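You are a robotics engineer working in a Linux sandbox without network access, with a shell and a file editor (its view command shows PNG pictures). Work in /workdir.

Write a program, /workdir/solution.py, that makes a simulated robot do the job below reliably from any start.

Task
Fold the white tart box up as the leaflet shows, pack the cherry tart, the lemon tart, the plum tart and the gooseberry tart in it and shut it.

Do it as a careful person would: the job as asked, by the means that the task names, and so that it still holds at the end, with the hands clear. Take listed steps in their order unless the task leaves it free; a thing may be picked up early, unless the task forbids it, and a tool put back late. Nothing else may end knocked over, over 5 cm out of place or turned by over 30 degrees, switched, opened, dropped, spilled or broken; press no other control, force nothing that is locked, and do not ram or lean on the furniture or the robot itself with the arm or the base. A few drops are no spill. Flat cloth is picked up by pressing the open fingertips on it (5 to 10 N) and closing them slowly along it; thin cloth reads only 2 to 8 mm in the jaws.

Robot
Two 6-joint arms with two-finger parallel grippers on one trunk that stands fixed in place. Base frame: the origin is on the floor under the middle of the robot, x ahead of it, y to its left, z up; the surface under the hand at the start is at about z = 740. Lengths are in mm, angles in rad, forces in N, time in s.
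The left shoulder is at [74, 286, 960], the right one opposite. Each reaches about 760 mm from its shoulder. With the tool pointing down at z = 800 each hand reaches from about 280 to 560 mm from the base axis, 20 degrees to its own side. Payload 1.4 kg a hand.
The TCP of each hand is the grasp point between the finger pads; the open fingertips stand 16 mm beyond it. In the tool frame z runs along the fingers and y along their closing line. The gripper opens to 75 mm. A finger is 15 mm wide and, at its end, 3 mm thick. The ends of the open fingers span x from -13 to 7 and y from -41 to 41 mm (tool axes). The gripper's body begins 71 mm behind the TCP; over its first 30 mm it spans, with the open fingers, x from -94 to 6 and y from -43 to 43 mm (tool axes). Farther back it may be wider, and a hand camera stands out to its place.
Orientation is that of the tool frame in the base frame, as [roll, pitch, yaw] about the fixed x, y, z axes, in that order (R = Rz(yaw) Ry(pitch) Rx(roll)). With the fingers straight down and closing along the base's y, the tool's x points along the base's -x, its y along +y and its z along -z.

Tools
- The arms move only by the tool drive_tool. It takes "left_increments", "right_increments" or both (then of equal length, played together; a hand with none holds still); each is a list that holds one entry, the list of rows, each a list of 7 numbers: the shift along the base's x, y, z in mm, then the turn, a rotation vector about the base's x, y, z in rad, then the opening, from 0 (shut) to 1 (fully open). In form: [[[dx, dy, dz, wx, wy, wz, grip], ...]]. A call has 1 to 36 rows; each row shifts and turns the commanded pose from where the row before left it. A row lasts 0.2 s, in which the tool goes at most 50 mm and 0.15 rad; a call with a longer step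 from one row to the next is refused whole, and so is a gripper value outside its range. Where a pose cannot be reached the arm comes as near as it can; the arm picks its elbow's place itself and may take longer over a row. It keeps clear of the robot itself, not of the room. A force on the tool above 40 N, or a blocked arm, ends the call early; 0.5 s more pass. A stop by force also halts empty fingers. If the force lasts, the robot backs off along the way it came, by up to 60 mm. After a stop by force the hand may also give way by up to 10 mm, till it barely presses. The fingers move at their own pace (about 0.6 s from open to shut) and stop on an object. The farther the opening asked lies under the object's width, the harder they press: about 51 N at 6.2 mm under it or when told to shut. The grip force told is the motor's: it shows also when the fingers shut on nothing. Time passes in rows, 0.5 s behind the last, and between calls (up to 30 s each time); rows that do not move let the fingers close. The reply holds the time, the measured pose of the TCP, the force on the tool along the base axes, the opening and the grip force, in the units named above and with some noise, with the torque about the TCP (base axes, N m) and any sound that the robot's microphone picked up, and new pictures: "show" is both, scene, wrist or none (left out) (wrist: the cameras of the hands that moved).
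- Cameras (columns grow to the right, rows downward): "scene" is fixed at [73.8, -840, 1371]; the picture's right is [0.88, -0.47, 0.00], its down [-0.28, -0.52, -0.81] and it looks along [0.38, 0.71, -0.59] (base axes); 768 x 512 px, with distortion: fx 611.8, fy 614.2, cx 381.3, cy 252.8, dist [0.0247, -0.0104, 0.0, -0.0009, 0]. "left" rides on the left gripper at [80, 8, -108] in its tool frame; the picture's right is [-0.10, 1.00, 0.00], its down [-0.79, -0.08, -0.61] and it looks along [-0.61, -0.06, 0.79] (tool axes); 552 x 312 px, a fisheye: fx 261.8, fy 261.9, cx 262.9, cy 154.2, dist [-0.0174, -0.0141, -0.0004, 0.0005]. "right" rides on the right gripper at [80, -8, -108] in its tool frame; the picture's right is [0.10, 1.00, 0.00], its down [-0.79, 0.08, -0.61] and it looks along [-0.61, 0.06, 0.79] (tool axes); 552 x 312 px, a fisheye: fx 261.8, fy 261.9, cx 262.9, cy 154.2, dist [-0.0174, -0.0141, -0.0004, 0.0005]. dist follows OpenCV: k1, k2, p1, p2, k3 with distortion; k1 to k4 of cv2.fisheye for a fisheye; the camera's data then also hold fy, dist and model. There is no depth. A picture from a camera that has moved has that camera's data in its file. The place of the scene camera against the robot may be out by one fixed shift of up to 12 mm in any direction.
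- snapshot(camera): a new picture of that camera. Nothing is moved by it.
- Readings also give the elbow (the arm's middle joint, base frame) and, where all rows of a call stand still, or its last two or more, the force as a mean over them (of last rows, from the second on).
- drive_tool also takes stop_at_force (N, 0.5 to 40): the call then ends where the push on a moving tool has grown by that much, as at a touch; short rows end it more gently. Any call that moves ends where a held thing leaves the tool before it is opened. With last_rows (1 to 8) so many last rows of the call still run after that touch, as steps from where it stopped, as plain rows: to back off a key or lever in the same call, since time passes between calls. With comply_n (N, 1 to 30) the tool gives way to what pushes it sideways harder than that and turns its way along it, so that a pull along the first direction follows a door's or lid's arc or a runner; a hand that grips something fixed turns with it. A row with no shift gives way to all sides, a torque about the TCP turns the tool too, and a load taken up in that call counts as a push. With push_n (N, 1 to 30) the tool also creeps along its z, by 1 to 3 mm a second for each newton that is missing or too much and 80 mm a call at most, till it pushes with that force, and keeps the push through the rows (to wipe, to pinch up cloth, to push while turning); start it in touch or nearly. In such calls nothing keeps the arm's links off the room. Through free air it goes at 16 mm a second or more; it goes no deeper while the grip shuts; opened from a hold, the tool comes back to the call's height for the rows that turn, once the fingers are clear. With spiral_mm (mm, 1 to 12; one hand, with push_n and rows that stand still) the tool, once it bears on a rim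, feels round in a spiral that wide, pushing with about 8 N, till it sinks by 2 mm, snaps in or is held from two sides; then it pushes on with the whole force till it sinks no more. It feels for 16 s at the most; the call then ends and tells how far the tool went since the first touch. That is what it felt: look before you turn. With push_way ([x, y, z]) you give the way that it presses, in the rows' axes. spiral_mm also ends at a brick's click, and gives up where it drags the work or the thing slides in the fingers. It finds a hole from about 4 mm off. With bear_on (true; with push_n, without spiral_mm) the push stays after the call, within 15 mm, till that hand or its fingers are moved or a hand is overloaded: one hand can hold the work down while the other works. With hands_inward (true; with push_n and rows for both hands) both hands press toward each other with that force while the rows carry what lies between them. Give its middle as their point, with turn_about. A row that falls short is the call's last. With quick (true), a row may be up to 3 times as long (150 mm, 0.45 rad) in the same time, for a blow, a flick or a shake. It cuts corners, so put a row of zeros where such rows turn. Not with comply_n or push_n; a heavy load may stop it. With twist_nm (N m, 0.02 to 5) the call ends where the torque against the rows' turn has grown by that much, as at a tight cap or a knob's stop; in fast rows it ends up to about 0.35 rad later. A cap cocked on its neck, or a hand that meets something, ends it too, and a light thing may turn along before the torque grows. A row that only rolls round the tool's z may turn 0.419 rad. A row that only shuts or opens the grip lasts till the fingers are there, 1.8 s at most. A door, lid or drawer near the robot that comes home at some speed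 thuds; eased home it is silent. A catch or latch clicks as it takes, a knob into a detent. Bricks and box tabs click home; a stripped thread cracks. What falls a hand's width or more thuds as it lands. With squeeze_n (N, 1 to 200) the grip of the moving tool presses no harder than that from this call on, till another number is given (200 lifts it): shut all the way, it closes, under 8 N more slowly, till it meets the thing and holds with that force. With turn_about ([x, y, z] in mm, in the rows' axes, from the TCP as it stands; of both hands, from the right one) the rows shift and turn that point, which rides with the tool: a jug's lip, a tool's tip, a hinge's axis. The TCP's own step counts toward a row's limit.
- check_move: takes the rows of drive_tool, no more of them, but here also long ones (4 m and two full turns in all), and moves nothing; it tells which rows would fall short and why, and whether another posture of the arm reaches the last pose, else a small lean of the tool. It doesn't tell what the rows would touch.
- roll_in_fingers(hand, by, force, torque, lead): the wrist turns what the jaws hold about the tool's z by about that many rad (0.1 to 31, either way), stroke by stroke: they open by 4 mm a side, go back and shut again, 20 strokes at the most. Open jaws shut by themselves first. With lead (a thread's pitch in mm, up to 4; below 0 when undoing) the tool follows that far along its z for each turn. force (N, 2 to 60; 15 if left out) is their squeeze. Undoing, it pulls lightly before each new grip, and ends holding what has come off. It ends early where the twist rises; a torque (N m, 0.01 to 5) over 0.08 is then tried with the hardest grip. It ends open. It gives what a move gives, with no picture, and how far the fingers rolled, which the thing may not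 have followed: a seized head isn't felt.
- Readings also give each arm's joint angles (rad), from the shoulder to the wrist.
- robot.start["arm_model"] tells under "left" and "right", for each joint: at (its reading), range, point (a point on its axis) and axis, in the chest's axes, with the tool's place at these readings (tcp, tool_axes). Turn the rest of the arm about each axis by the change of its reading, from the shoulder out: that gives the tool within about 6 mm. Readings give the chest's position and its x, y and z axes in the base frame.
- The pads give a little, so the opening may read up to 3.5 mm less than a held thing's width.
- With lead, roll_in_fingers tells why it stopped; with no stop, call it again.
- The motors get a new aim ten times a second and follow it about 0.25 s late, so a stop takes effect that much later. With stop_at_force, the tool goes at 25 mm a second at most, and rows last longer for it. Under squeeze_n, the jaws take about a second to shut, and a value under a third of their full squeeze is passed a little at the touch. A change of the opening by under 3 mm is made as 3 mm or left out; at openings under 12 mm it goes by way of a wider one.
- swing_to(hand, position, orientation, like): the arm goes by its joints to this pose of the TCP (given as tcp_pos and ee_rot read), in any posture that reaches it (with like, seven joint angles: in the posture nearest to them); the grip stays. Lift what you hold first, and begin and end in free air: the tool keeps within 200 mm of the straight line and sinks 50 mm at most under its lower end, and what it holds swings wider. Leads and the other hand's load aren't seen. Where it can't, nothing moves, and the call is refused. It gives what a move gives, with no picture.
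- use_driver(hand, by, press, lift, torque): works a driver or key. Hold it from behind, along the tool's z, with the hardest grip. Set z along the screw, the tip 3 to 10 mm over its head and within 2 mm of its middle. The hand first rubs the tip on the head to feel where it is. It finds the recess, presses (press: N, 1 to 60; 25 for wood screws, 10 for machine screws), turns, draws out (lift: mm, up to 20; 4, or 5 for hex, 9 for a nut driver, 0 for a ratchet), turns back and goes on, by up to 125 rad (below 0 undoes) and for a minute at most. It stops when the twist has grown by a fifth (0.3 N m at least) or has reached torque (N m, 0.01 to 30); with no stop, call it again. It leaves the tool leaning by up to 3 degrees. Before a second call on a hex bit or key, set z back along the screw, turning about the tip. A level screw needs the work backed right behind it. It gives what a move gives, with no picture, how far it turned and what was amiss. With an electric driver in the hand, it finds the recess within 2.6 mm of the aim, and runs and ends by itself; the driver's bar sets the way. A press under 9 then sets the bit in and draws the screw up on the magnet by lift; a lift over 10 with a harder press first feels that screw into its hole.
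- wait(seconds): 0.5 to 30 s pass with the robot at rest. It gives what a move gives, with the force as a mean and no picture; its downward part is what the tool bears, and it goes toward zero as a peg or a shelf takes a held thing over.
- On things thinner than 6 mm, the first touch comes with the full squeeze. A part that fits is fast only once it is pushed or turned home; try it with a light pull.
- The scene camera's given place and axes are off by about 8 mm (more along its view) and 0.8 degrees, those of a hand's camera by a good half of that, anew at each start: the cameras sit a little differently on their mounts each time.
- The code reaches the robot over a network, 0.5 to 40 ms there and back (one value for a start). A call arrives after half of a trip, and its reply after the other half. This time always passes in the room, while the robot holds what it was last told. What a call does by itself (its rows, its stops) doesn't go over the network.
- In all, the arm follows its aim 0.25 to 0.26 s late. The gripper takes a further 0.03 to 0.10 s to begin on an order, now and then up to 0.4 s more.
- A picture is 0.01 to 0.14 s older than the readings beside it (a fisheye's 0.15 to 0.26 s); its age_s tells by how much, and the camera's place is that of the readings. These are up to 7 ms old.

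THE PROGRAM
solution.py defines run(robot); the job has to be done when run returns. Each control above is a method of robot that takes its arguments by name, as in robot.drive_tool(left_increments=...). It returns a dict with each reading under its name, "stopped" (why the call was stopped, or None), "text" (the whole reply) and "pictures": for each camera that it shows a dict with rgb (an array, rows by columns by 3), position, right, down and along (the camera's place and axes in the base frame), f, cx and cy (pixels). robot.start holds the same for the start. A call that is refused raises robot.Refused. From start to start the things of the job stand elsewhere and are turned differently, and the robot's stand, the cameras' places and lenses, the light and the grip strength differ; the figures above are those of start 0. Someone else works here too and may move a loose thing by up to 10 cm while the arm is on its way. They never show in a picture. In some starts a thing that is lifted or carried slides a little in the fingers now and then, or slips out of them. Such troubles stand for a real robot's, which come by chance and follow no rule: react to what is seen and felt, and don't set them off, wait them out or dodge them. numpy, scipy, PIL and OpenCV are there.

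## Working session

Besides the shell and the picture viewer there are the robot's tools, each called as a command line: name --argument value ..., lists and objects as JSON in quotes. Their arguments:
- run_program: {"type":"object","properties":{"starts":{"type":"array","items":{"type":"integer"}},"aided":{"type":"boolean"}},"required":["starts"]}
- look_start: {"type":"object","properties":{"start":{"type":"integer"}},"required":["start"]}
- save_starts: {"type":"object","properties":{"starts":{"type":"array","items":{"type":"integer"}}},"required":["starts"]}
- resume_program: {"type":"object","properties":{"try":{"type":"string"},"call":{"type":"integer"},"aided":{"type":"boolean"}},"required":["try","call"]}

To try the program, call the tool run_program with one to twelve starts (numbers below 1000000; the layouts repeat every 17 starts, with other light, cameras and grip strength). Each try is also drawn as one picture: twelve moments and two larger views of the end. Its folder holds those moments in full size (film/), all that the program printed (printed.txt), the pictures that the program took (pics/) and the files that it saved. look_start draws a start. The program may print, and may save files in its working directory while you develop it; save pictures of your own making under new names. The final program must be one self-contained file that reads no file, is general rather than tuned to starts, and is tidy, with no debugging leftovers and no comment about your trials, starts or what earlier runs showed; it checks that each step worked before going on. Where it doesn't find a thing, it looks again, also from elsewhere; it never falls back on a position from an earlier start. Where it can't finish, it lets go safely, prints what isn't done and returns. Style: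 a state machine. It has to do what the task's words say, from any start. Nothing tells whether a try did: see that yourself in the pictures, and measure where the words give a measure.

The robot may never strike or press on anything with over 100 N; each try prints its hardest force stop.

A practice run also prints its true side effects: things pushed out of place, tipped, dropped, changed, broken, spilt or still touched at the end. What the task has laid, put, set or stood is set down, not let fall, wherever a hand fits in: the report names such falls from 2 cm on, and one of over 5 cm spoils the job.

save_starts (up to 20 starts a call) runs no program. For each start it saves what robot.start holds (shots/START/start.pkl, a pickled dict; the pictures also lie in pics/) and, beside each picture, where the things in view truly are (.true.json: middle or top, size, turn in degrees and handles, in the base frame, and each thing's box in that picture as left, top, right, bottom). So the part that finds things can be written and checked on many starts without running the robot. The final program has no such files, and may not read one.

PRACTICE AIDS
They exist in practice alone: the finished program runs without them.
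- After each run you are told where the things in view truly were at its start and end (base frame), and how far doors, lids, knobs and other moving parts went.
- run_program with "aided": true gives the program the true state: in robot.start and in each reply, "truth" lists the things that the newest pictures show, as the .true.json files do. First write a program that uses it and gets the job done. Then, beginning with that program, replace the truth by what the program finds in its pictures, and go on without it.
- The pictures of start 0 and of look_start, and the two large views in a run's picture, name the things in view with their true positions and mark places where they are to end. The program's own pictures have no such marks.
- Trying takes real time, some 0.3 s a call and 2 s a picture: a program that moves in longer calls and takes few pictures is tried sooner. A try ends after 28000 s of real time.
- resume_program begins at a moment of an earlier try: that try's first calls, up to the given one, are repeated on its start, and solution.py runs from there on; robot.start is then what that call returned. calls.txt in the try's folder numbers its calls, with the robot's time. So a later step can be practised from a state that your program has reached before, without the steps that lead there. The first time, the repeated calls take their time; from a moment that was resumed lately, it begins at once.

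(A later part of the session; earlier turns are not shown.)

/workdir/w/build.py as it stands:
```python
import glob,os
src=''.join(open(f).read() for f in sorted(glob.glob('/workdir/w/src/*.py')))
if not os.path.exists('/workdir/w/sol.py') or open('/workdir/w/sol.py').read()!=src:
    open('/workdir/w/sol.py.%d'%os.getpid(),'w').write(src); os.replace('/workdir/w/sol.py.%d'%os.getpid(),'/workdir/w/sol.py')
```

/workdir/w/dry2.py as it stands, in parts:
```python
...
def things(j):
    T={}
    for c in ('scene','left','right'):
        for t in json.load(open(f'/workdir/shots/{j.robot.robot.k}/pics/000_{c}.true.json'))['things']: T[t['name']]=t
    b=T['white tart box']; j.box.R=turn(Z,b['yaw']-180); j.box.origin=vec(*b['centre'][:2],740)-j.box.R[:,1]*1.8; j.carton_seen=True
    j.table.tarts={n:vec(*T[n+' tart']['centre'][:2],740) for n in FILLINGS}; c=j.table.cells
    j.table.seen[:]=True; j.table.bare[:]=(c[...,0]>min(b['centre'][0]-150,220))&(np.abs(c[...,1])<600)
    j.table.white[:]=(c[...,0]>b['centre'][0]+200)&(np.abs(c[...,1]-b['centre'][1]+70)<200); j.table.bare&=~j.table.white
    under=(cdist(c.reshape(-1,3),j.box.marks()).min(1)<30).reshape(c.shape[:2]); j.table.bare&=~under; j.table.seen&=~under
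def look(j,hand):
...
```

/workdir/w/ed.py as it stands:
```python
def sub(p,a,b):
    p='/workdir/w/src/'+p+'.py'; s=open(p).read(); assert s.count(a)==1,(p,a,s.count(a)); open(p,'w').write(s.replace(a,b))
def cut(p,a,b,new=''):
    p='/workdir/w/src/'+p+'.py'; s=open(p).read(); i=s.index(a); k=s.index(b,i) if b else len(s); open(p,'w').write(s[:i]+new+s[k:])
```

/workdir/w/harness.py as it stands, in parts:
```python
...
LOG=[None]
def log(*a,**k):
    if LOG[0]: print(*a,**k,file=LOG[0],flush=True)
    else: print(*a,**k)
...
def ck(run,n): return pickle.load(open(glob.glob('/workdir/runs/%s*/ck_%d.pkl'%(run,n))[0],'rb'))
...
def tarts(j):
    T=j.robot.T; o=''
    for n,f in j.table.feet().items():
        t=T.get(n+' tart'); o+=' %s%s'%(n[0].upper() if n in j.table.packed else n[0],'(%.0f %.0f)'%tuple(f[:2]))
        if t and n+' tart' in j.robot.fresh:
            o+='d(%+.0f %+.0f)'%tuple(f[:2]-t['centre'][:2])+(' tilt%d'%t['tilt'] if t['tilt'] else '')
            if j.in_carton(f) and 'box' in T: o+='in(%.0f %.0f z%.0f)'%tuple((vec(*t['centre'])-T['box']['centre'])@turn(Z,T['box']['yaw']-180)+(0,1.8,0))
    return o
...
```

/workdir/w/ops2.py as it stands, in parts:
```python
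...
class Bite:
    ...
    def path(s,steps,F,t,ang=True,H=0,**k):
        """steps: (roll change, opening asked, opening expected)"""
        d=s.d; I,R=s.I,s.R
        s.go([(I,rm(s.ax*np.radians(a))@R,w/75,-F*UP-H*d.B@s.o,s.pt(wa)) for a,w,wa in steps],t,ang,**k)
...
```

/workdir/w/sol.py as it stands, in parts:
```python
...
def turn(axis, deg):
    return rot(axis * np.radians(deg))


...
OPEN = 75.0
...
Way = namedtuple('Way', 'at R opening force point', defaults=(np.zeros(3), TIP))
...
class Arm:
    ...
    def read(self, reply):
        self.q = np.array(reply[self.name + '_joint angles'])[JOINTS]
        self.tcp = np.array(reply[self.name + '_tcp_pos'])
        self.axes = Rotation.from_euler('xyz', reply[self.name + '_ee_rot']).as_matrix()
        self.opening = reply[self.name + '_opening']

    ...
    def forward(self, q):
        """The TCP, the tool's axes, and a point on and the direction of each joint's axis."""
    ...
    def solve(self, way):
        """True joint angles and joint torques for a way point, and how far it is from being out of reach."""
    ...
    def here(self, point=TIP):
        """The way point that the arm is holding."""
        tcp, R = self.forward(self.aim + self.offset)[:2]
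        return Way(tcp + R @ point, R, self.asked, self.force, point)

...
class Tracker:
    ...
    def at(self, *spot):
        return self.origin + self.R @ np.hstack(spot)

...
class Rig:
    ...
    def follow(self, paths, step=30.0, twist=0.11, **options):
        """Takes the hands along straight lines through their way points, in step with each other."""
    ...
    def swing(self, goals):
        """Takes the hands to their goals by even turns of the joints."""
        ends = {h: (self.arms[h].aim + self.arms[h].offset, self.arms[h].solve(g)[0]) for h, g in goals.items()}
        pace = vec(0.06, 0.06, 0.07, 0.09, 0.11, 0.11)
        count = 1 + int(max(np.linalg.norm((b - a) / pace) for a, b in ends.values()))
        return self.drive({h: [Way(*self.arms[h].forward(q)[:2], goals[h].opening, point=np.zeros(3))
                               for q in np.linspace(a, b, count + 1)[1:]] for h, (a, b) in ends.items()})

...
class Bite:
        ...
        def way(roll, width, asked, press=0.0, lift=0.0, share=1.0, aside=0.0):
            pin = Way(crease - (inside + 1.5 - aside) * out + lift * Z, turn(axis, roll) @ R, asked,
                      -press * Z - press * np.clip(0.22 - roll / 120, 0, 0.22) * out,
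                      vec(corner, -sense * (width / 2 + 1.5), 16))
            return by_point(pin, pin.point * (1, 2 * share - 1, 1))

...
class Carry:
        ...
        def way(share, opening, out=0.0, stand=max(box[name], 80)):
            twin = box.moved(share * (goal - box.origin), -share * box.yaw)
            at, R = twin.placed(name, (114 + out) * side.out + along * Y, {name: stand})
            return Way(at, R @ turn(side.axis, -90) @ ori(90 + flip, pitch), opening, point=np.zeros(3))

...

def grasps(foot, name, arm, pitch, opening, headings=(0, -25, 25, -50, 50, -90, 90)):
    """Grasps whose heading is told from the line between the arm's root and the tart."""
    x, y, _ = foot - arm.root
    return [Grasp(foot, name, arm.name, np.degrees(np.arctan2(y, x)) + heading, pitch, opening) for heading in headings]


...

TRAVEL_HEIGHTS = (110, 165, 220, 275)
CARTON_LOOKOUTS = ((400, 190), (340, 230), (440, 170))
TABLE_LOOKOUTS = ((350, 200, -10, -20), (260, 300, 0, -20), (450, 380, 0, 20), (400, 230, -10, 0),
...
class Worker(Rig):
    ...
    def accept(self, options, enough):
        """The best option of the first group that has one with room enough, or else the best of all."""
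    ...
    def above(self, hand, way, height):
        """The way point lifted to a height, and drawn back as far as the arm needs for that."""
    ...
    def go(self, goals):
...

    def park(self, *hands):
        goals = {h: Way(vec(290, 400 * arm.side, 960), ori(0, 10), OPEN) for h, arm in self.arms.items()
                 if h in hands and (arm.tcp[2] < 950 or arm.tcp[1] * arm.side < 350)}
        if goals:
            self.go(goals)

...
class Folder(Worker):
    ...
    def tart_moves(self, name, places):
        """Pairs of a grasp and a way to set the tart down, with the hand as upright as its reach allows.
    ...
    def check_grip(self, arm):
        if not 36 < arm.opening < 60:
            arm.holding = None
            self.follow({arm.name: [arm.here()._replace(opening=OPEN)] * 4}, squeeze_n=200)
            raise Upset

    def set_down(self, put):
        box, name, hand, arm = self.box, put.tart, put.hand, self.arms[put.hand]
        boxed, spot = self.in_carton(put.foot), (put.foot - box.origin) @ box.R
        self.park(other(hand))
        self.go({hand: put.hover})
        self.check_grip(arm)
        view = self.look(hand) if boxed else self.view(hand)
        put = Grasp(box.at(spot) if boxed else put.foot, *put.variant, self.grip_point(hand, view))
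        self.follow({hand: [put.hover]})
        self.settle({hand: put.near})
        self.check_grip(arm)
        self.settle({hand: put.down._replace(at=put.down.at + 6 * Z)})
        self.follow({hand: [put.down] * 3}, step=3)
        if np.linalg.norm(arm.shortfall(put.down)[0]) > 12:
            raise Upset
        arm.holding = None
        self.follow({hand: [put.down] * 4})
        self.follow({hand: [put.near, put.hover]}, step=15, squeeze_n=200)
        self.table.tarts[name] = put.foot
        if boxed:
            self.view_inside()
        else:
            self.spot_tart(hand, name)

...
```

```bash
cd /workdir/w; export OMP_NUM_THREADS=1 OPENBLAS_NUM_THREADS=1; sed -i "s/\.py',/',/" p1.py; python p1.py; cat > p2.py <<'E'
from ed import *
sub('d_plan',"""def grasps(foot,""",'''class Route:
    """A hand that holds a tart swings from corner to corner."""
    touched = ()

    def __init__(self, arm, corners):
        self.arm, self.hand, self.corners = arm, arm.name, corners

    def ways(self):
        joints = [self.arm.solve(way)[0] for way in self.corners]
        return [Way(*self.arm.forward(q)[:2], OPEN, point=np.zeros(3))
                for a, b in itertools.pairwise(joints) for q in np.linspace(a, b, 9)]


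def grasps(foot,''')
sub('e_job',"""    def park(self""",'''    def carry(self, hand, goal):
        """Takes a tart along low over the table, round the lid's far side if the lid is in the way."""
        arm, start = self.arms[hand], self.arms[hand].here(goal.point)
        beside = lambda u, v, yaw: start._replace(at=self.box.at(u, v, 0), R=turn(Z, yaw) @ start.R)
        detours = ([beside(u, -250, yaw), beside(u, v, yaw)]
                   for u, v, yaw in itertools.product((175, 200, 225), (-90, -20), range(-90, 121, 30)))
        for group in ([[]], detours):
            routes = (Route(arm, [self.above(hand, way, CARRY_HEIGHT) for way in (start, *vias, goal)]) for vias in group)
            for room, route in self.ranked(routes)[:1]:
                if room > 12:
                    self.follow({hand: route.corners[:1]})
                    if all(self.swing({hand: way}) for way in route.corners[1:]):
                        self.follow({hand: [goal] * 2})
                    return
        self.go({hand: goal})

    def park(self''')
sub('e_job',"TRAVEL_HEIGHTS = (110, 165, 220, 275)\n","TRAVEL_HEIGHTS, CARRY_HEIGHT = (110, 165, 220, 275), 85\n")
sub('f_steps',"""        self.go({hand: put.hover})
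        self.check_grip(arm)""","""        self.carry(hand, put.hover)
        self.check_grip(arm)""")
E
python p2.py; cat > x9.py <<'E'
from harness import *
import re
class R:
    n=0
for d in sorted(glob.glob('/workdir/runs/092*')):
    run=os.path.basename(d)
    ns=re.findall(r'#(\d+) t\d+ pack the tarts\n +room \d+ \((\w+),',open(d+'/log.txt').read())
    for n,name in ns[:4]:
        j=ck(run,int(n)); box=j.box; j.table.edge=176; LOG[0]=open('/dev/null','w')
        take,put=j.accept(j.tart_moves(name,j.slots),14); arm=j.arms[take.hand]; pitch=take.variant[3]
        arm.aim=arm.solve(take.near)[0]-arm.offset; arm.holding=name; del j.table.tarts[name]
        out=[]; old=j.ranked
        def ranked(p):
            r=old(p); out.append('%.0f'%r[0][0] if r else '-'); return r
        j.ranked=ranked; j.follow=lambda *a:1; j.go=lambda *a:out.append('GO'); j.swing=lambda g:out.append(str([w.at.round().astype(int).tolist() for w in g.values()][0])) or 1
        t=time.time(); j.carry(take.hand,put.hover)
        print(run[4:],name[0],take.hand[0],take.foot[:2].round(),round(take.variant[2]),round(put.variant[2]),'p',pitch,*out,'%.1fs'%(time.time()-t))
E
python x9.py
```

```text
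start18 l l [660. 295.] 0 -42 p 30 40 [376, -4, 876] 0.0s
start18 g r [ 532. -500.] -23 153 p 18 1 35 [549, -225, 825] [536, 4, 825] [340, 32, 880] 0.7s
start18 c l [420. 311.] 2 48 p 5 40 [326, -28, 882] 0.0s
start18 p r [ 395. -385.] -14 48 p 18 - 31 [573, -224, 825] [552, 0, 825] [381, 31, 880] 0.7s
start21 l l [710. 370.] 6 13 p 50 40 [571, 417, 842] 0.0s
start21 l l [594. 425.] 13 34 p 18 40 [411, 31, 880] 0.0s
start21 p r [ 481. -404.] -14 -26 p 5 - 17 [637, -220, 825] [615, -64, 825] [354, 37, 882] 0.7s
start26 g r [ 518. -458.] -69 -23 p 5 4 27 [582, -234, 825] [563, -75, 825] [339, 17, 882] 0.9s
start26 l l [460. 355.] 8 -143 p 5 40 [412, 26, 882] 0.0s
start26 p r [ 412. -422.] -19 52 p 5 - 26 [596, -233, 825] [571, -8, 825] [347, -52, 882] 0.7s
start26 c l [310. 280.] -55 -38 p 18 40 [404, -31, 880] 0.0s
start31 g r [ 630. -315.] -2 -46 p 30 - 20 [554, -234, 825] [559, -4, 825] [399, -1, 876] 0.7s
start31 l l [540. 368.] 8 -46 p 5 40 [351, 49, 882] 0.0s
start31 c l [438. 438.] 20 44 p 5 40 [349, -21, 882] 0.0s
start31 p r [ 384. -420.] -20 44 p 18 - 24 [557, -233, 825] [560, -3, 825] [407, 34, 880] 0.8s
start37 g r [ 505. -390.] -11 -33 p 5 7 32 [577, -251, 825] [595, -90, 825] [339, 40, 882] 0.7s
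start37 l l [475. 370.] 10 -152 p 5 29 [412, 37, 882] 0.0s
start37 p r [ 385. -450.] -25 132 p 5 - 40 [563, -248, 825] [565, -23, 825] [409, -32, 882] 0.7s
start37 c l [315. 288.] -53 -138 p 18 40 [351, -16, 880] 0.0s
start39 g r [ 605. -462.] -17 -44 p 30 - 34 [616, -231, 825] [605, -6, 825] [404, -4, 876] 0.7s
start39 l l [578. 265.] -29 -134 p 18 28 [368, -10, 880] 0.0s
start39 c l [442. 400.] 15 -44 p 5 40 [353, 46, 883] 0.0s
start39 p r [ 404. -442.] -22 46 p 18 - 25 [607, -231, 825] [606, -73, 825] [411, 33, 880] 0.7s
start41 l l [610. 350.] 5 33 p 18 32 [404, 28, 880] 0.0s
start41 g r [ 488. -380.] -11 -27 p 5 1 28 [600, -230, 825] [586, 0, 825] [347, 34, 882] 0.7s
start41 p r [ 404. -440.] -22 48 p 5 - 27 [567, -231, 825] [554, -5, 825] [353, -34, 882] 0.7s
start41 c l [382. 392.] 16 -41 p 18 40 [411, -16, 880] 0.0s
start44 g r [ 718. -432.] -36 -29 p 50 20 [460, -521, 842] 0.0s
start44 g r [ 500. -546.] -119 135 p 5 - 28 [567, -262, 825] [578, -31, 825] [414, -52, 883] 1.1s
start44 g r [ 492. -545.] -120 135 p 5 3 25 [567, -262, 825] [569, -105, 825] [415, -51, 883] 1.1s
start44 g r [ 488. -542.] -80 135 p 5 2 20 [582, -263, 825] [603, -102, 825] [415, -51, 883] 0.9s
start46 g r [ 672. -318.] -2 -2 p 50 40 [654, -317, 842] 0.0s
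start46 g r [ 600. -469.] -17 -41 p 30 - 20 [570, -224, 825] [549, -69, 825] [393, -7, 876] 0.7s
start46 l l [540. 462.] 109 -26 p 5 40 [338, 38, 882] 0.0s
start46 p r [ 515. -388.] -11 49 p 5 - 33 [571, -223, 825] [553, 6, 825] [344, -32, 882] 0.7s
start48 g r [ 628. -320.] -2 -46 p 30 - 18 [575, -246, 825] [579, -16, 825] [394, -14, 876] 0.7s
start48 l l [548. 368.] -42 -31 p 5 40 [344, 36, 882] 0.0s
start48 c l [442. 435.] 19 44 p 5 40 [343, -34, 882] 0.0s
start48 p r [ 390. -424.] -21 134 p 5 - 31 [551, -246, 825] [545, -21, 825] [416, 28, 882] 0.7s
start50 g r [ 592. -180.] 38 150 p 18 35 [357, 27, 880] 0.0s
start50 c l [548. 482.] 21 29 p 18 40 [395, 27, 880] 0.0s
start50 c l [481. 528.] 28 -151 p 5 23 [412, 37, 882] 0.0s
start50 p r [ 409. -428.] -20 44 p 5 - 21 [573, -243, 825] [565, -87, 825] [339, -32, 882] 0.7s
```

```bash
cd /workdir/w; export OMP_NUM_THREADS=1 OPENBLAS_NUM_THREADS=1; cat > p3.py <<'E'
from ed import *
cut('e_job',"            for room, route in self.ranked(routes)[:1]:","        self.go({hand: goal})","""            room, route = (self.ranked(routes) or [(0, None)])[0]
            if room > 12:
                self.follow({hand: route.corners[:1]})
                all(self.swing({hand: way}) for way in route.corners[1:])
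                break
""")
E
python p3.py; python - <<'E'
s=open('dry2.py').read()
s=s.replace("j.table.seen[:]=True; ","j.table.edge=float(os.environ.get('EDGE',{10:312,11:320}.get(j.robot.robot.k,176))); ").replace("; j.table.seen&=~under","")
open('dry2.py','w').write(s)
E
(python dry2.py 10 0 1 2 3 4 5 6 7 > /tmp/d1.txt 2>&1 & python dry2.py 11 8 9 12 13 14 15 16 > /tmp/d2.txt 2>&1; wait); cat /tmp/d1.txt /tmp/d2.txt | grep -E '!call|NO PLAN|UPSET|Stopped|Error|dry done|goal'
```

```text
    goal [400. -25. 740.] edge 312.0 in way []
10 dry done 661 calls 4943 rows 13 s
    goal [380. -10. 740.] edge 176.0 in way []
0 dry done 633 calls 4731 rows 11 s
    goal [380.  20. 740.] edge 176.0 in way ['cherry']
1 dry done 638 calls 4675 rows 11 s
    goal [380.   5. 740.] edge 176.0 in way ['plum', 'gooseberry']
2 dry done 662 calls 4770 rows 11 s
    goal [380.   5. 740.] edge 176.0 in way ['gooseberry']
3 dry done 642 calls 4702 rows 11 s
    goal [380.   5. 740.] edge 176.0 in way ['plum', 'gooseberry']
4 dry done 696 calls 5070 rows 15 s
    goal [380.   5. 740.] edge 176.0 in way ['plum']
5 dry done 656 calls 4826 rows 14 s
    goal [369.   5. 740.] edge 176.0 in way ['plum']
6 dry done 641 calls 4673 rows 12 s
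    goal [380.   5. 740.] edge 176.0 in way ['plum']
7 dry done 645 calls 4719 rows 12 s
    goal [408.   5. 740.] edge 320.0 in way []
11 dry done 627 calls 4694 rows 12 s
    goal [380.   5. 740.] edge 176.0 in way ['lemon', 'gooseberry']
8 dry done 663 calls 4807 rows 11 s
    goal [380.   5. 740.] edge 176.0 in way ['plum']
9 dry done 645 calls 4710 rows 11 s
    goal [391.   5. 740.] edge 176.0 in way ['plum', 'gooseberry']
12 dry done 662 calls 4858 rows 11 s
    goal [380.   5. 740.] edge 176.0 in way ['gooseberry']
13 dry done 619 calls 4610 rows 11 s
    goal [380.   5. 740.] edge 176.0 in way ['plum']
14 dry done 647 calls 4730 rows 12 s
    goal [369.  20. 740.] edge 176.0 in way []
15 dry done 613 calls 4548 rows 12 s
    goal [380.   5. 740.] edge 176.0 in way ['plum']
16 dry done 646 calls 4754 rows 12 s
```

```bash
cd /workdir/w; export OMP_NUM_THREADS=1 OPENBLAS_NUM_THREADS=1; EDGE=330 python dry2.py 11 10 | grep -E '!call|NO PLAN|UPSET|Stopped|Error|dry done|goal'; cat ../solution.py
```

```text
    goal [416.   5. 740.] edge 330.0 in way []
11 dry done 627 calls 4690 rows 13 s
    goal [416. -25. 740.] edge 330.0 in way []
  !call 296 {'gap': 2} [[358.0, 60.0, 869.0], [328.0, -38.0, 845.0]]
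Stopped: could not pack the tarts. Not done: pack the tarts, shut the lid, press the lid home.
10 dry done 863 calls 5392 rows 15 s
import sys; sys.path.insert(0,'/workdir/w')
from harness import *
def run(robot):
    j=fresh(robot); j.work(); finish(j)
```

run_program --starts '[21,31,44,28,20,29,27,45,24,22,34,53]' --aided true

```text
start 21: the program ran to its end; ended at 386 s after 242 calls; force stops 0; side effects: none; picture: runs/093_start21/film.png
truly, at the start (base frame, mm): white tart box middle [512.0, 156.0, 741.0], turned 170.0 degrees; cherry tart middle [384.0, 476.0, 750.0], turned -158.0 degrees; white tart box inside top [512.0, 154.0, 743.0], turned 170.0 degrees; lemon tart middle [701.0, 379.0, 750.0], turned 97.0 degrees; plum tart middle [406.0, -256.0, 750.0], turned 76.0 degrees; gooseberry tart middle [349.0, -337.0, 750.0], turned -92.0 degrees; white tart box right lid wing middle [378.0, -46.0, 741.0], turned to 0.0 degrees (shut 90.0, open 0.0); white tart box right side middle [407.0, 175.0, 741.0], turned to -0.0 degrees (shut 90.0, open 0.0); white tart box right front ear middle [427.0, 285.0, 741.0], turned to -0.0 degrees (shut 90.0, open 0.0); white tart box lid flap middle [456.0, -161.0, 741.0], turned to 0.0 degrees (shut 90.0, open 0.0); white tart box lid middle [474.0, -60.0, 741.0], turned to 0.0 degrees (shut 90.0, open 0.0); white tart box right back ear middle [388.0, 65.0, 741.0], turned to 0.0 degrees (shut 90.0, open 0.0); white tart box front wall middle [532.0, 266.0, 741.0], turned to -0.0 degrees (shut 90.0, open 0.0); white tart box back wall middle [493.0, 45.0, 741.0], turned to -0.0 degrees (shut 90.0, open 0.0); white tart box wall top middle [537.0, 295.0, 741.0], turned to -0.0 degrees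 (shut 90.0, open 0.0); white tart box inner wall middle [542.0, 323.0, 741.0], turned to -0.0 degrees (shut 90.0, open 0.0)
truly, at the end (base frame, mm): white tart box middle [515.0, 155.0, 742.0], turned 171.0 degrees; cherry tart middle [384.0, 476.0, 750.0], turned -158.0 degrees; white tart box inside top [515.0, 154.0, 743.0], turned 171.0 degrees; lemon tart middle [701.0, 379.0, 750.0], turned 97.0 degrees; plum tart middle [406.0, -256.0, 750.0], turned 76.0 degrees; gooseberry tart middle [349.0, -337.0, 750.0], turned -92.0 degrees; white tart box right front ear middle [430.0, 283.0, 754.0], turned to 0.0 degrees (shut 90.0, open 0.0); white tart box right side middle [412.0, 172.0, 754.0], turned to 28.3 degrees (shut 90.0, open 0.0); white tart box inner wall middle [542.0, 323.0, 742.0], turned to -0.0 degrees (shut 90.0, open 0.0); white tart box wall top middle [538.0, 295.0, 742.0], turned to -0.0 degrees (shut 90.0, open 0.0); white tart box lid flap middle [464.0, -162.0, 741.0], turned to 0.0 degrees (shut 90.0, open 0.0); white tart box front wall middle [533.0, 266.0, 742.0], turned to 0.0 degrees (shut 90.0, open 0.0); white tart box right lid wing middle [384.0, -49.0, 742.0], turned to 0.0 degrees (shut 90.0, open 0.0); white tart box right back ear middle [395.0, 62.0, 754.0], turned to 0.0 degrees (shut 90.0, open 0.0); white tart box lid middle [480.0, -61.0, 742.0], turned to -0.0 degrees (shut 90.0, open 0.0)
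truly, parts that move: white tart box right lid wing turns from 90 (shut) to 0 (open) degrees: 0 at the start, 0 to 0 on the way, 0 at the end; white tart box right side turns from 90 (shut) to 0 (open) degrees: -0 at the start, -0 to 70.6 on the way, 28.3 at the end; white tart box right front ear turns from 90 (shut) to 0 (open) degrees: -0 at the start, -0 to -0 on the way, 0 at the end; white tart box lid flap turns from 90 (shut) to 0 (open) degrees: 0 at the start, 0 to 0 on the way, 0 at the end; white tart box lid turns from 90 (shut) to 0 (open) degrees: 0 at the start, 0 to 0 on the way, -0 at the end; white tart box right back ear turns from 90 (shut) to 0 (open) degrees: 0 at the start, 0 to 0 on the way, 0 at the end; white tart box front wall turns from 90 (shut) to 0 (open) degrees: -0 at the start, -0 to -0 on the way, 0 at the end; white tart box back wall turns from 90 (shut) to 0 (open) degrees: -0 at the start, -0 to -0 on the way, 0 at the end
Stopped: could not raise a side. Not done: raise a side, raise the far side, raise the near side, fold in the far back ear, fold in the far front ear, fold in the near back ear, fold in the near front ear, crease the inner wall, raise the front wall, lock the front wall, fold the far wing, fold the near wing, fold the flap, crease the back wall, raise the lid, pack the tarts, shut the lid, press the lid home.

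start 31: the program ran to its end; ended at 2311 s after 1206 calls; force stops 0; side effects: none; picture: runs/093_start31/film.png
truly, at the start (base frame, mm): white tart box middle [415.0, 48.0, 741.0], turned 170.0 degrees; cherry tart middle [440.0, 441.0, 750.0], turned 147.0 degrees; white tart box inside top [414.0, 47.0, 743.0], turned 170.0 degrees; lemon tart middle [543.0, 373.0, 750.0], turned -117.0 degrees; plum tart middle [332.0, -360.0, 750.0], turned -134.0 degrees; gooseberry tart middle [640.0, -308.0, 750.0], turned 64.0 degrees; white tart box right lid wing middle [279.0, -153.0, 741.0], turned to 0.0 degrees (shut 90.0, open 0.0); white tart box lid middle [375.0, -167.0, 741.0], turned to 0.0 degrees (shut 90.0, open 0.0); white tart box right back ear middle [289.0, -42.0, 741.0], turned to 0.0 degrees (shut 90.0, open 0.0); white tart box back wall middle [394.0, -62.0, 741.0], turned to -0.0 degrees (shut 90.0, open 0.0); white tart box lid flap middle [356.0, -268.0, 741.0], turned to 0.0 degrees (shut 90.0, open 0.0); white tart box right front ear middle [330.0, 178.0, 741.0], turned to -0.0 degrees (shut 90.0, open 0.0); white tart box left lid wing middle [469.0, -188.0, 741.0], turned to 0.0 degrees (shut 90.0, open 0.0); white tart box right side middle [309.0, 68.0, 741.0], turned to -0.0 degrees (shut 90.0, open 0.0); white tart box left back ear middle [499.0, -81.0, 741.0], turned to 0.0 degrees (shut 90.0, open 0.0); white tart box front wall middle [435.0, 159.0, 741.0], turned to -0.0 degrees (shut 90.0, open 0.0)
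truly, at the end (base frame, mm): white tart box middle [368.0, 128.0, 741.0], turned -178.0 degrees; cherry tart middle [324.0, 99.0, 753.0], turned 168.0 degrees; white tart box inside top [369.0, 126.0, 743.0], turned -178.0 degrees; lemon tart middle [327.0, 155.0, 753.0], turned -152.0 degrees; plum tart middle [408.0, 149.0, 753.0], turned 13.0 degrees; gooseberry tart middle [403.0, 87.0, 753.0], turned 25.0 degrees; white tart box wall top middle [366.0, 211.0, 793.0], turned to 87.9 degrees (shut 90.0, open 0.0); white tart box front wall middle [365.0, 214.0, 767.0], turned to 89.4 degrees (shut 90.0, open 0.0); white tart box inner wall middle [366.0, 207.0, 768.0], turned to 91.3 degrees (shut 90.0, open 0.0); white tart box lid flap middle [376.0, -72.0, 910.0], turned to 88.0 degrees (shut 90.0, open 0.0); white tart box right side middle [287.0, 125.0, 767.0], turned to 89.1 degrees (shut 90.0, open 0.0); white tart box right lid wing middle [295.0, -36.0, 842.0], turned to 84.9 degrees (shut 90.0, open 0.0); white tart box lid middle [375.0, -49.0, 829.0], turned to 39.8 degrees (shut 90.0, open 0.0); white tart box left side middle [450.0, 131.0, 767.0], turned to 89.1 degrees (shut 90.0, open 0.0); white tart box right back ear middle [318.0, 41.0, 767.0], turned to 86.8 degrees (shut 90.0, open 0.0); white tart box left back ear middle [425.0, 45.0, 767.0], turned to 86.8 degrees (shut 90.0, open 0.0)
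truly, parts that move: white tart box right lid wing turns from 90 (shut) to 0 (open) degrees: 0 at the start, 0 to 147.2 on the way, 84.9 at the end; white tart box lid turns from 90 (shut) to 0 (open) degrees: 0 at the start, -7 to 69.1 on the way, 39.8 at the end; white tart box right back ear turns from 90 (shut) to 0 (open) degrees: 0 at the start, 0 to 151.1 on the way, 86.8 at the end; white tart box back wall turns from 90 (shut) to 0 (open) degrees: -0 at the start, -0.9 to 74.9 on the way, 19.4 at the end; white tart box lid flap turns from 90 (shut) to 0 (open) degrees: 0 at the start, 0 to 165.3 on the way, 88 at the end; white tart box right front ear turns from 90 (shut) to 0 (open) degrees: -0 at the start, -0 to 152 on the way, 89.6 at the end; white tart box left lid wing turns from 90 (shut) to 0 (open) degrees: 0 at the start, 0 to 156.5 on the way, 85.6 at the end; white tart box right side turns from 90 (shut) to 0 (open) degrees: -0 at the start, -0 to 132.8 on the way, 89.1 at the end
Stopped: could not bring the carton within reach. Not done: shut the lid, press the lid home.

start 44: the program ran to its end; ended at 1806 s after 867 calls; force stops 0; side effects: none; picture: runs/093_start44/film.png
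truly, at the start (base frame, mm): white tart box middle [470.0, -90.0, 741.0], turned -160.0 degrees; cherry tart middle [412.0, 238.0, 750.0], turned 17.0 degrees; white tart box inside top [470.0, -92.0, 743.0], turned -160.0 degrees; lemon tart middle [570.0, 330.0, 750.0], turned -44.0 degrees; plum tart middle [409.0, -449.0, 750.0], turned -56.0 degrees; gooseberry tart middle [722.0, -441.0, 750.0], turned -77.0 degrees; white tart box right front ear middle [331.0, -21.0, 741.0], turned to -0.0 degrees (shut 90.0, open 0.0); white tart box right back ear middle [407.0, -232.0, 741.0], turned to 0.0 degrees (shut 90.0, open 0.0); white tart box inner wall middle [412.0, 69.0, 741.0], turned to -0.0 degrees (shut 90.0, open 0.0); white tart box wall top middle [422.0, 43.0, 741.0], turned to -0.0 degrees (shut 90.0, open 0.0); white tart box front wall middle [431.0, 16.0, 741.0], turned to -0.0 degrees (shut 90.0, open 0.0); white tart box right side middle [369.0, -127.0, 741.0], turned to 0.0 degrees (shut 90.0, open 0.0); white tart box right lid wing middle [454.0, -332.0, 741.0], turned to 0.0 degrees (shut 90.0, open 0.0); white tart box back wall middle [508.0, -196.0, 741.0], turned to -0.0 degrees (shut 90.0, open 0.0); white tart box lid middle [544.0, -296.0, 741.0], turned to 0.0 degrees (shut 90.0, open 0.0); white tart box left front ear middle [532.0, 52.0, 741.0], turned to -0.0 degrees (shut 90.0, open 0.0)
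truly, at the end (base frame, mm): white tart box middle [422.0, -20.0, 741.0], turned -178.0 degrees; white tart box wall top middle [419.0, 63.0, 793.0], turned to 80.2 degrees (shut 90.0, open 0.0); white tart box front wall middle [419.0, 66.0, 767.0], turned to 89.5 degrees (shut 90.0, open 0.0); white tart box back wall middle [426.0, -108.0, 767.0], turned to 87.6 degrees (shut 90.0, open 0.0); white tart box inner wall middle [419.0, 59.0, 768.0], turned to 98.9 degrees (shut 90.0, open 0.0); white tart box lid flap middle [419.0, 55.0, 771.0], turned to 87.0 degrees (shut 90.0, open 0.0); white tart box right lid wing middle [345.0, -27.0, 772.0], turned to 87.9 degrees (shut 90.0, open 0.0); white tart box right side middle [341.0, -24.0, 767.0], turned to 89.3 degrees (shut 90.0, open 0.0); white tart box lid middle [423.0, -27.0, 792.0], turned to 92.7 degrees (shut 90.0, open 0.0)
truly, parts that move: white tart box right front ear turns from 90 (shut) to 0 (open) degrees: -0 at the start, -1.4 to 151 on the way, 89.6 at the end; white tart box right back ear turns from 90 (shut) to 0 (open) degrees: 0 at the start, -1.4 to 151.7 on the way, 89.7 at the end; white tart box inner wall turns from 90 (shut) to 0 (open) degrees: -0 at the start, -0 to 129.9 on the way, 98.9 at the end; white tart box wall top turns from 90 (shut) to 0 (open) degrees: -0 at the start, -0.1 to 82 on the way, 80.2 at the end; white tart box front wall turns from 90 (shut) to 0 (open) degrees: -0 at the start, -0 to 90.6 on the way, 89.5 at the end; white tart box right side turns from 90 (shut) to 0 (open) degrees: 0 at the start, 0 to 135 on the way, 89.3 at the end; white tart box right lid wing turns from 90 (shut) to 0 (open) degrees: 0 at the start, 0 to 148.9 on the way,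 87.9 at the end; white tart box back wall turns from 90 (shut) to 0 (open) degrees: -0 at the start, -1.5 to 90.5 on the way, 87.6 at the end
The box is folded, packed and shut.

start 28: the program ran to its end; ended at 1754 s after 849 calls; force stops 1, the hardest at 40 N; side effects: none; picture: runs/093_start28/film.png
truly, at the start (base frame, mm): white tart box middle [456.0, 37.0, 741.0], turned -177.0 degrees; cherry tart middle [392.0, 442.0, 750.0], turned 79.0 degrees; white tart box inside top [456.0, 35.0, 743.0], turned -177.0 degrees; lemon tart middle [623.0, 300.0, 750.0], turned -90.0 degrees; plum tart middle [535.0, -404.0, 750.0], turned -133.0 degrees; gooseberry tart middle [393.0, -406.0, 750.0], turned 123.0 degrees; white tart box right back ear middle [355.0, -81.0, 741.0], turned to 0.0 degrees (shut 90.0, open 0.0); white tart box right lid wing middle [372.0, -191.0, 741.0], turned to 0.0 degrees (shut 90.0, open 0.0); white tart box right front ear middle [343.0, 143.0, 741.0], turned to -0.0 degrees (shut 90.0, open 0.0); white tart box right side middle [349.0, 31.0, 741.0], turned to 0.0 degrees (shut 90.0, open 0.0); white tart box back wall middle [462.0, -75.0, 741.0], turned to -0.0 degrees (shut 90.0, open 0.0); white tart box lid middle [468.0, -182.0, 741.0], turned to 0.0 degrees (shut 90.0, open 0.0); white tart box wall top middle [449.0, 178.0, 741.0], turned to -0.0 degrees (shut 90.0, open 0.0); white tart box front wall middle [450.0, 149.0, 741.0], turned to -0.0 degrees (shut 90.0, open 0.0); white tart box inner wall middle [447.0, 206.0, 741.0], turned to -0.0 degrees (shut 90.0, open 0.0); white tart box lid flap middle [474.0, -284.0, 741.0], turned to 0.0 degrees (shut 90.0, open 0.0)
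truly, at the end (base frame, mm): white tart box middle [428.0, 24.0, 741.0], turned 179.0 degrees; cherry tart middle [467.0, 50.0, 753.0], turned -81.0 degrees; white tart box inside top [428.0, 23.0, 743.0], turned 179.0 degrees; lemon tart middle [458.0, -18.0, 753.0], turned -136.0 degrees; plum tart middle [394.0, 53.0, 753.0], turned -64.0 degrees; gooseberry tart middle [393.0, -18.0, 753.0], turned -175.0 degrees; white tart box right lid wing middle [347.0, -69.0, 864.0], turned to 85.6 degrees (shut 90.0, open 0.0); white tart box wall top middle [429.0, 108.0, 793.0], turned to 86.5 degrees (shut 90.0, open 0.0); white tart box lid middle [426.0, -90.0, 862.0], turned to 43.5 degrees (shut 90.0, open 0.0); white tart box lid flap middle [426.0, -64.0, 945.0], turned to 80.8 degrees (shut 90.0, open 0.0); white tart box front wall middle [429.0, 111.0, 767.0], turned to 89.4 degrees (shut 90.0, open 0.0); white tart box inner wall middle [429.0, 104.0, 768.0], turned to 92.7 degrees (shut 90.0, open 0.0); white tart box right back ear middle [373.0, -58.0, 767.0], turned to 88.7 degrees (shut 90.0, open 0.0); white tart box back wall middle [426.0, -79.0, 761.0], turned to 50.0 degrees (shut 90.0, open 0.0); white tart box left lid wing middle [504.0, -71.0, 864.0], turned to 87.5 degrees (shut 90.0, open 0.0); white tart box right side middle [346.0, 26.0, 767.0], turned to 89.0 degrees (shut 90.0, open 0.0)
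truly, parts that move: white tart box right back ear turns from 90 (shut) to 0 (open) degrees: 0 at the start, -2.8 to 151.8 on the way, 88.7 at the end; white tart box right lid wing turns from 90 (shut) to 0 (open) degrees: 0 at the start, 0 to 138.1 on the way, 85.6 at the end; white tart box right front ear turns from 90 (shut) to 0 (open) degrees: -0 at the start, -2.8 to 151.8 on the way, 89.6 at the end; white tart box right side turns from 90 (shut) to 0 (open) degrees: 0 at the start, 0 to 135.8 on the way, 89 at the end; white tart box back wall turns from 90 (shut) to 0 (open) degrees: -0 at the start, -1.1 to 90.5 on the way, 50 at the end; white tart box lid turns from 90 (shut) to 0 (open) degrees: 0 at the start, -7.3 to 77.3 on the way, 43.5 at the end; white tart box wall top turns from 90 (shut) to 0 (open) degrees: -0 at the start, -0.1 to 88.3 on the way, 86.5 at the end; white tart box front wall turns from 90 (shut) to 0 (open) degrees: -0 at the start, -1.4 to 90.6 on the way, 89.4 at the end
The box is folded, packed and shut.

start 20: the program ran to its end; ended at 1662 s after 818 calls; force stops 0; side effects: none; picture: runs/093_start20/film.png
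truly, at the start (base frame, mm): white tart box middle [397.0, -11.0, 741.0], turned 150.0 degrees; cherry tart middle [326.0, 274.0, 750.0], turned 111.0 degrees; white tart box inside top [396.0, -13.0, 743.0], turned 150.0 degrees; lemon tart middle [484.0, 353.0, 750.0], turned 47.0 degrees; plum tart middle [375.0, -460.0, 750.0], turned 68.0 degrees; gooseberry tart middle [444.0, -302.0, 750.0], turned -10.0 degrees; white tart box right front ear middle [361.0, 140.0, 741.0], turned to -0.0 degrees (shut 90.0, open 0.0); white tart box right side middle [304.0, 43.0, 741.0], turned to 0.0 degrees (shut 90.0, open 0.0); white tart box front wall middle [454.0, 86.0, 741.0], turned to -0.0 degrees (shut 90.0, open 0.0); white tart box wall top middle [468.0, 111.0, 741.0], turned to -0.0 degrees (shut 90.0, open 0.0); white tart box inner wall middle [483.0, 135.0, 741.0], turned to -0.0 degrees (shut 90.0, open 0.0); white tart box right back ear middle [248.0, -53.0, 741.0], turned to 0.0 degrees (shut 90.0, open 0.0); white tart box back wall middle [340.0, -108.0, 741.0], turned to -0.0 degrees (shut 90.0, open 0.0); white tart box left front ear middle [546.0, 32.0, 741.0], turned to -0.0 degrees (shut 90.0, open 0.0); white tart box left side middle [489.0, -66.0, 741.0], turned to -0.0 degrees (shut 90.0, open 0.0); white tart box lid flap middle [233.0, -288.0, 741.0], turned to 0.0 degrees (shut 90.0, open 0.0)
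truly, at the end (base frame, mm): white tart box middle [381.0, -1.0, 741.0], turned 177.0 degrees; white tart box wall top middle [385.0, 83.0, 793.0], turned to 81.6 degrees (shut 90.0, open 0.0); white tart box front wall middle [385.0, 86.0, 767.0], turned to 89.5 degrees (shut 90.0, open 0.0); white tart box inner wall middle [385.0, 79.0, 768.0], turned to 97.5 degrees (shut 90.0, open 0.0); white tart box lid flap middle [385.0, 75.0, 770.0], turned to 86.7 degrees (shut 90.0, open 0.0); white tart box right back ear middle [323.0, -81.0, 767.0], turned to 89.5 degrees (shut 90.0, open 0.0); white tart box back wall middle [376.0, -88.0, 767.0], turned to 87.6 degrees (shut 90.0, open 0.0); white tart box right side middle [299.0, 4.0, 767.0], turned to 89.4 degrees (shut 90.0, open 0.0); white tart box right lid wing middle [303.0, -1.0, 772.0], turned to 87.9 degrees (shut 90.0, open 0.0); white tart box lid middle [380.0, -8.0, 792.0], turned to 93.1 degrees (shut 90.0, open 0.0)
truly, parts that move: white tart box right front ear turns from 90 (shut) to 0 (open) degrees: -0 at the start, -0 to 152 on the way, 89.6 at the end; white tart box right side turns from 90 (shut) to 0 (open) degrees: 0 at the start, 0 to 128.5 on the way, 89.4 at the end; white tart box front wall turns from 90 (shut) to 0 (open) degrees: -0 at the start, -0 to 90.6 on the way, 89.5 at the end; white tart box wall top turns from 90 (shut) to 0 (open) degrees: -0 at the start, -0.1 to 83.4 on the way, 81.6 at the end; white tart box inner wall turns from 90 (shut) to 0 (open) degrees: -0 at the start, -0 to 127.7 on the way, 97.5 at the end; white tart box right back ear turns from 90 (shut) to 0 (open) degrees: 0 at the start, 0 to 151.3 on the way, 89.5 at the end; white tart box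 back wall turns from 90 (shut) to 0 (open) degrees: -0 at the start, -0.4 to 90.5 on the way, 87.6 at the end; white tart box left front ear turns from 90 (shut) to 0 (open) degrees: -0 at the start, -2.6 to 150.8 on the way, 89.6 at the end
The box is folded, packed and shut.

start 29: the program ran to its end; ended at 2113 s after 1212 calls; force stops 0; side effects: none; picture: runs/093_start29/film.png
truly, at the start (base frame, mm): white tart box middle [521.0, 157.0, 741.0], turned -160.0 degrees; cherry tart middle [340.0, 308.0, 750.0], turned -178.0 degrees; white tart box inside top [521.0, 156.0, 743.0], turned -160.0 degrees; lemon tart middle [546.0, 456.0, 750.0], turned 28.0 degrees; plum tart middle [461.0, -209.0, 750.0], turned -110.0 degrees; gooseberry tart middle [603.0, -246.0, 750.0], turned -129.0 degrees; white tart box right back ear middle [459.0, 15.0, 741.0], turned to 0.0 degrees (shut 90.0, open 0.0); white tart box right lid wing middle [507.0, -85.0, 741.0], turned to 0.0 degrees (shut 90.0, open 0.0); white tart box right front ear middle [381.0, 225.0, 741.0], turned to -0.0 degrees (shut 90.0, open 0.0); white tart box right side middle [420.0, 120.0, 741.0], turned to -0.0 degrees (shut 90.0, open 0.0); white tart box inner wall middle [462.0, 316.0, 741.0], turned to -0.0 degrees (shut 90.0, open 0.0); white tart box wall top middle [472.0, 289.0, 741.0], turned to -0.0 degrees (shut 90.0, open 0.0); white tart box front wall middle [482.0, 262.0, 741.0], turned to -0.0 degrees (shut 90.0, open 0.0); white tart box back wall middle [560.0, 52.0, 741.0], turned to -0.0 degrees (shut 90.0, open 0.0); white tart box lid middle [597.0, -48.0, 741.0], turned to 0.0 degrees (shut 90.0, open 0.0); white tart box lid flap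 middle [633.0, -144.0, 741.0], turned to 0.0 degrees (shut 90.0, open 0.0)
truly, at the end (base frame, mm): white tart box middle [395.0, 29.0, 741.0], turned 177.0 degrees; cherry tart middle [412.0, 228.0, 750.0], turned -83.0 degrees; white tart box inside top [395.0, 27.0, 743.0], turned 177.0 degrees; lemon tart middle [364.0, 54.0, 753.0], turned -127.0 degrees; plum tart middle [428.0, -11.0, 753.0], turned 9.0 degrees; gooseberry tart middle [357.0, -12.0, 753.0], turned -90.0 degrees; white tart box lid flap middle [386.0, -173.0, 937.0], turned to 44.3 degrees (shut 90.0, open 0.0); white tart box right lid wing middle [310.0, -117.0, 860.0], turned to 85.2 degrees (shut 90.0, open 0.0); white tart box lid middle [388.0, -136.0, 847.0], turned to 15.4 degrees (shut 90.0, open 0.0); white tart box left lid wing middle [464.0, -124.0, 860.0], turned to 94.0 degrees (shut 90.0, open 0.0); white tart box wall top middle [399.0, 112.0, 793.0], turned to 88.6 degrees (shut 90.0, open 0.0); white tart box front wall middle [399.0, 115.0, 767.0], turned to 89.4 degrees (shut 90.0, open 0.0); white tart box inner wall middle [399.0, 108.0, 768.0], turned to 90.6 degrees (shut 90.0, open 0.0); white tart box back wall middle [391.0, -76.0, 759.0], turned to 43.8 degrees (shut 90.0, open 0.0); white tart box right back ear middle [338.0, -52.0, 767.0], turned to 90.0 degrees (shut 90.0, open 0.0); white tart box right side middle [314.0, 32.0, 767.0], turned to 89.1 degrees (shut 90.0, open 0.0)
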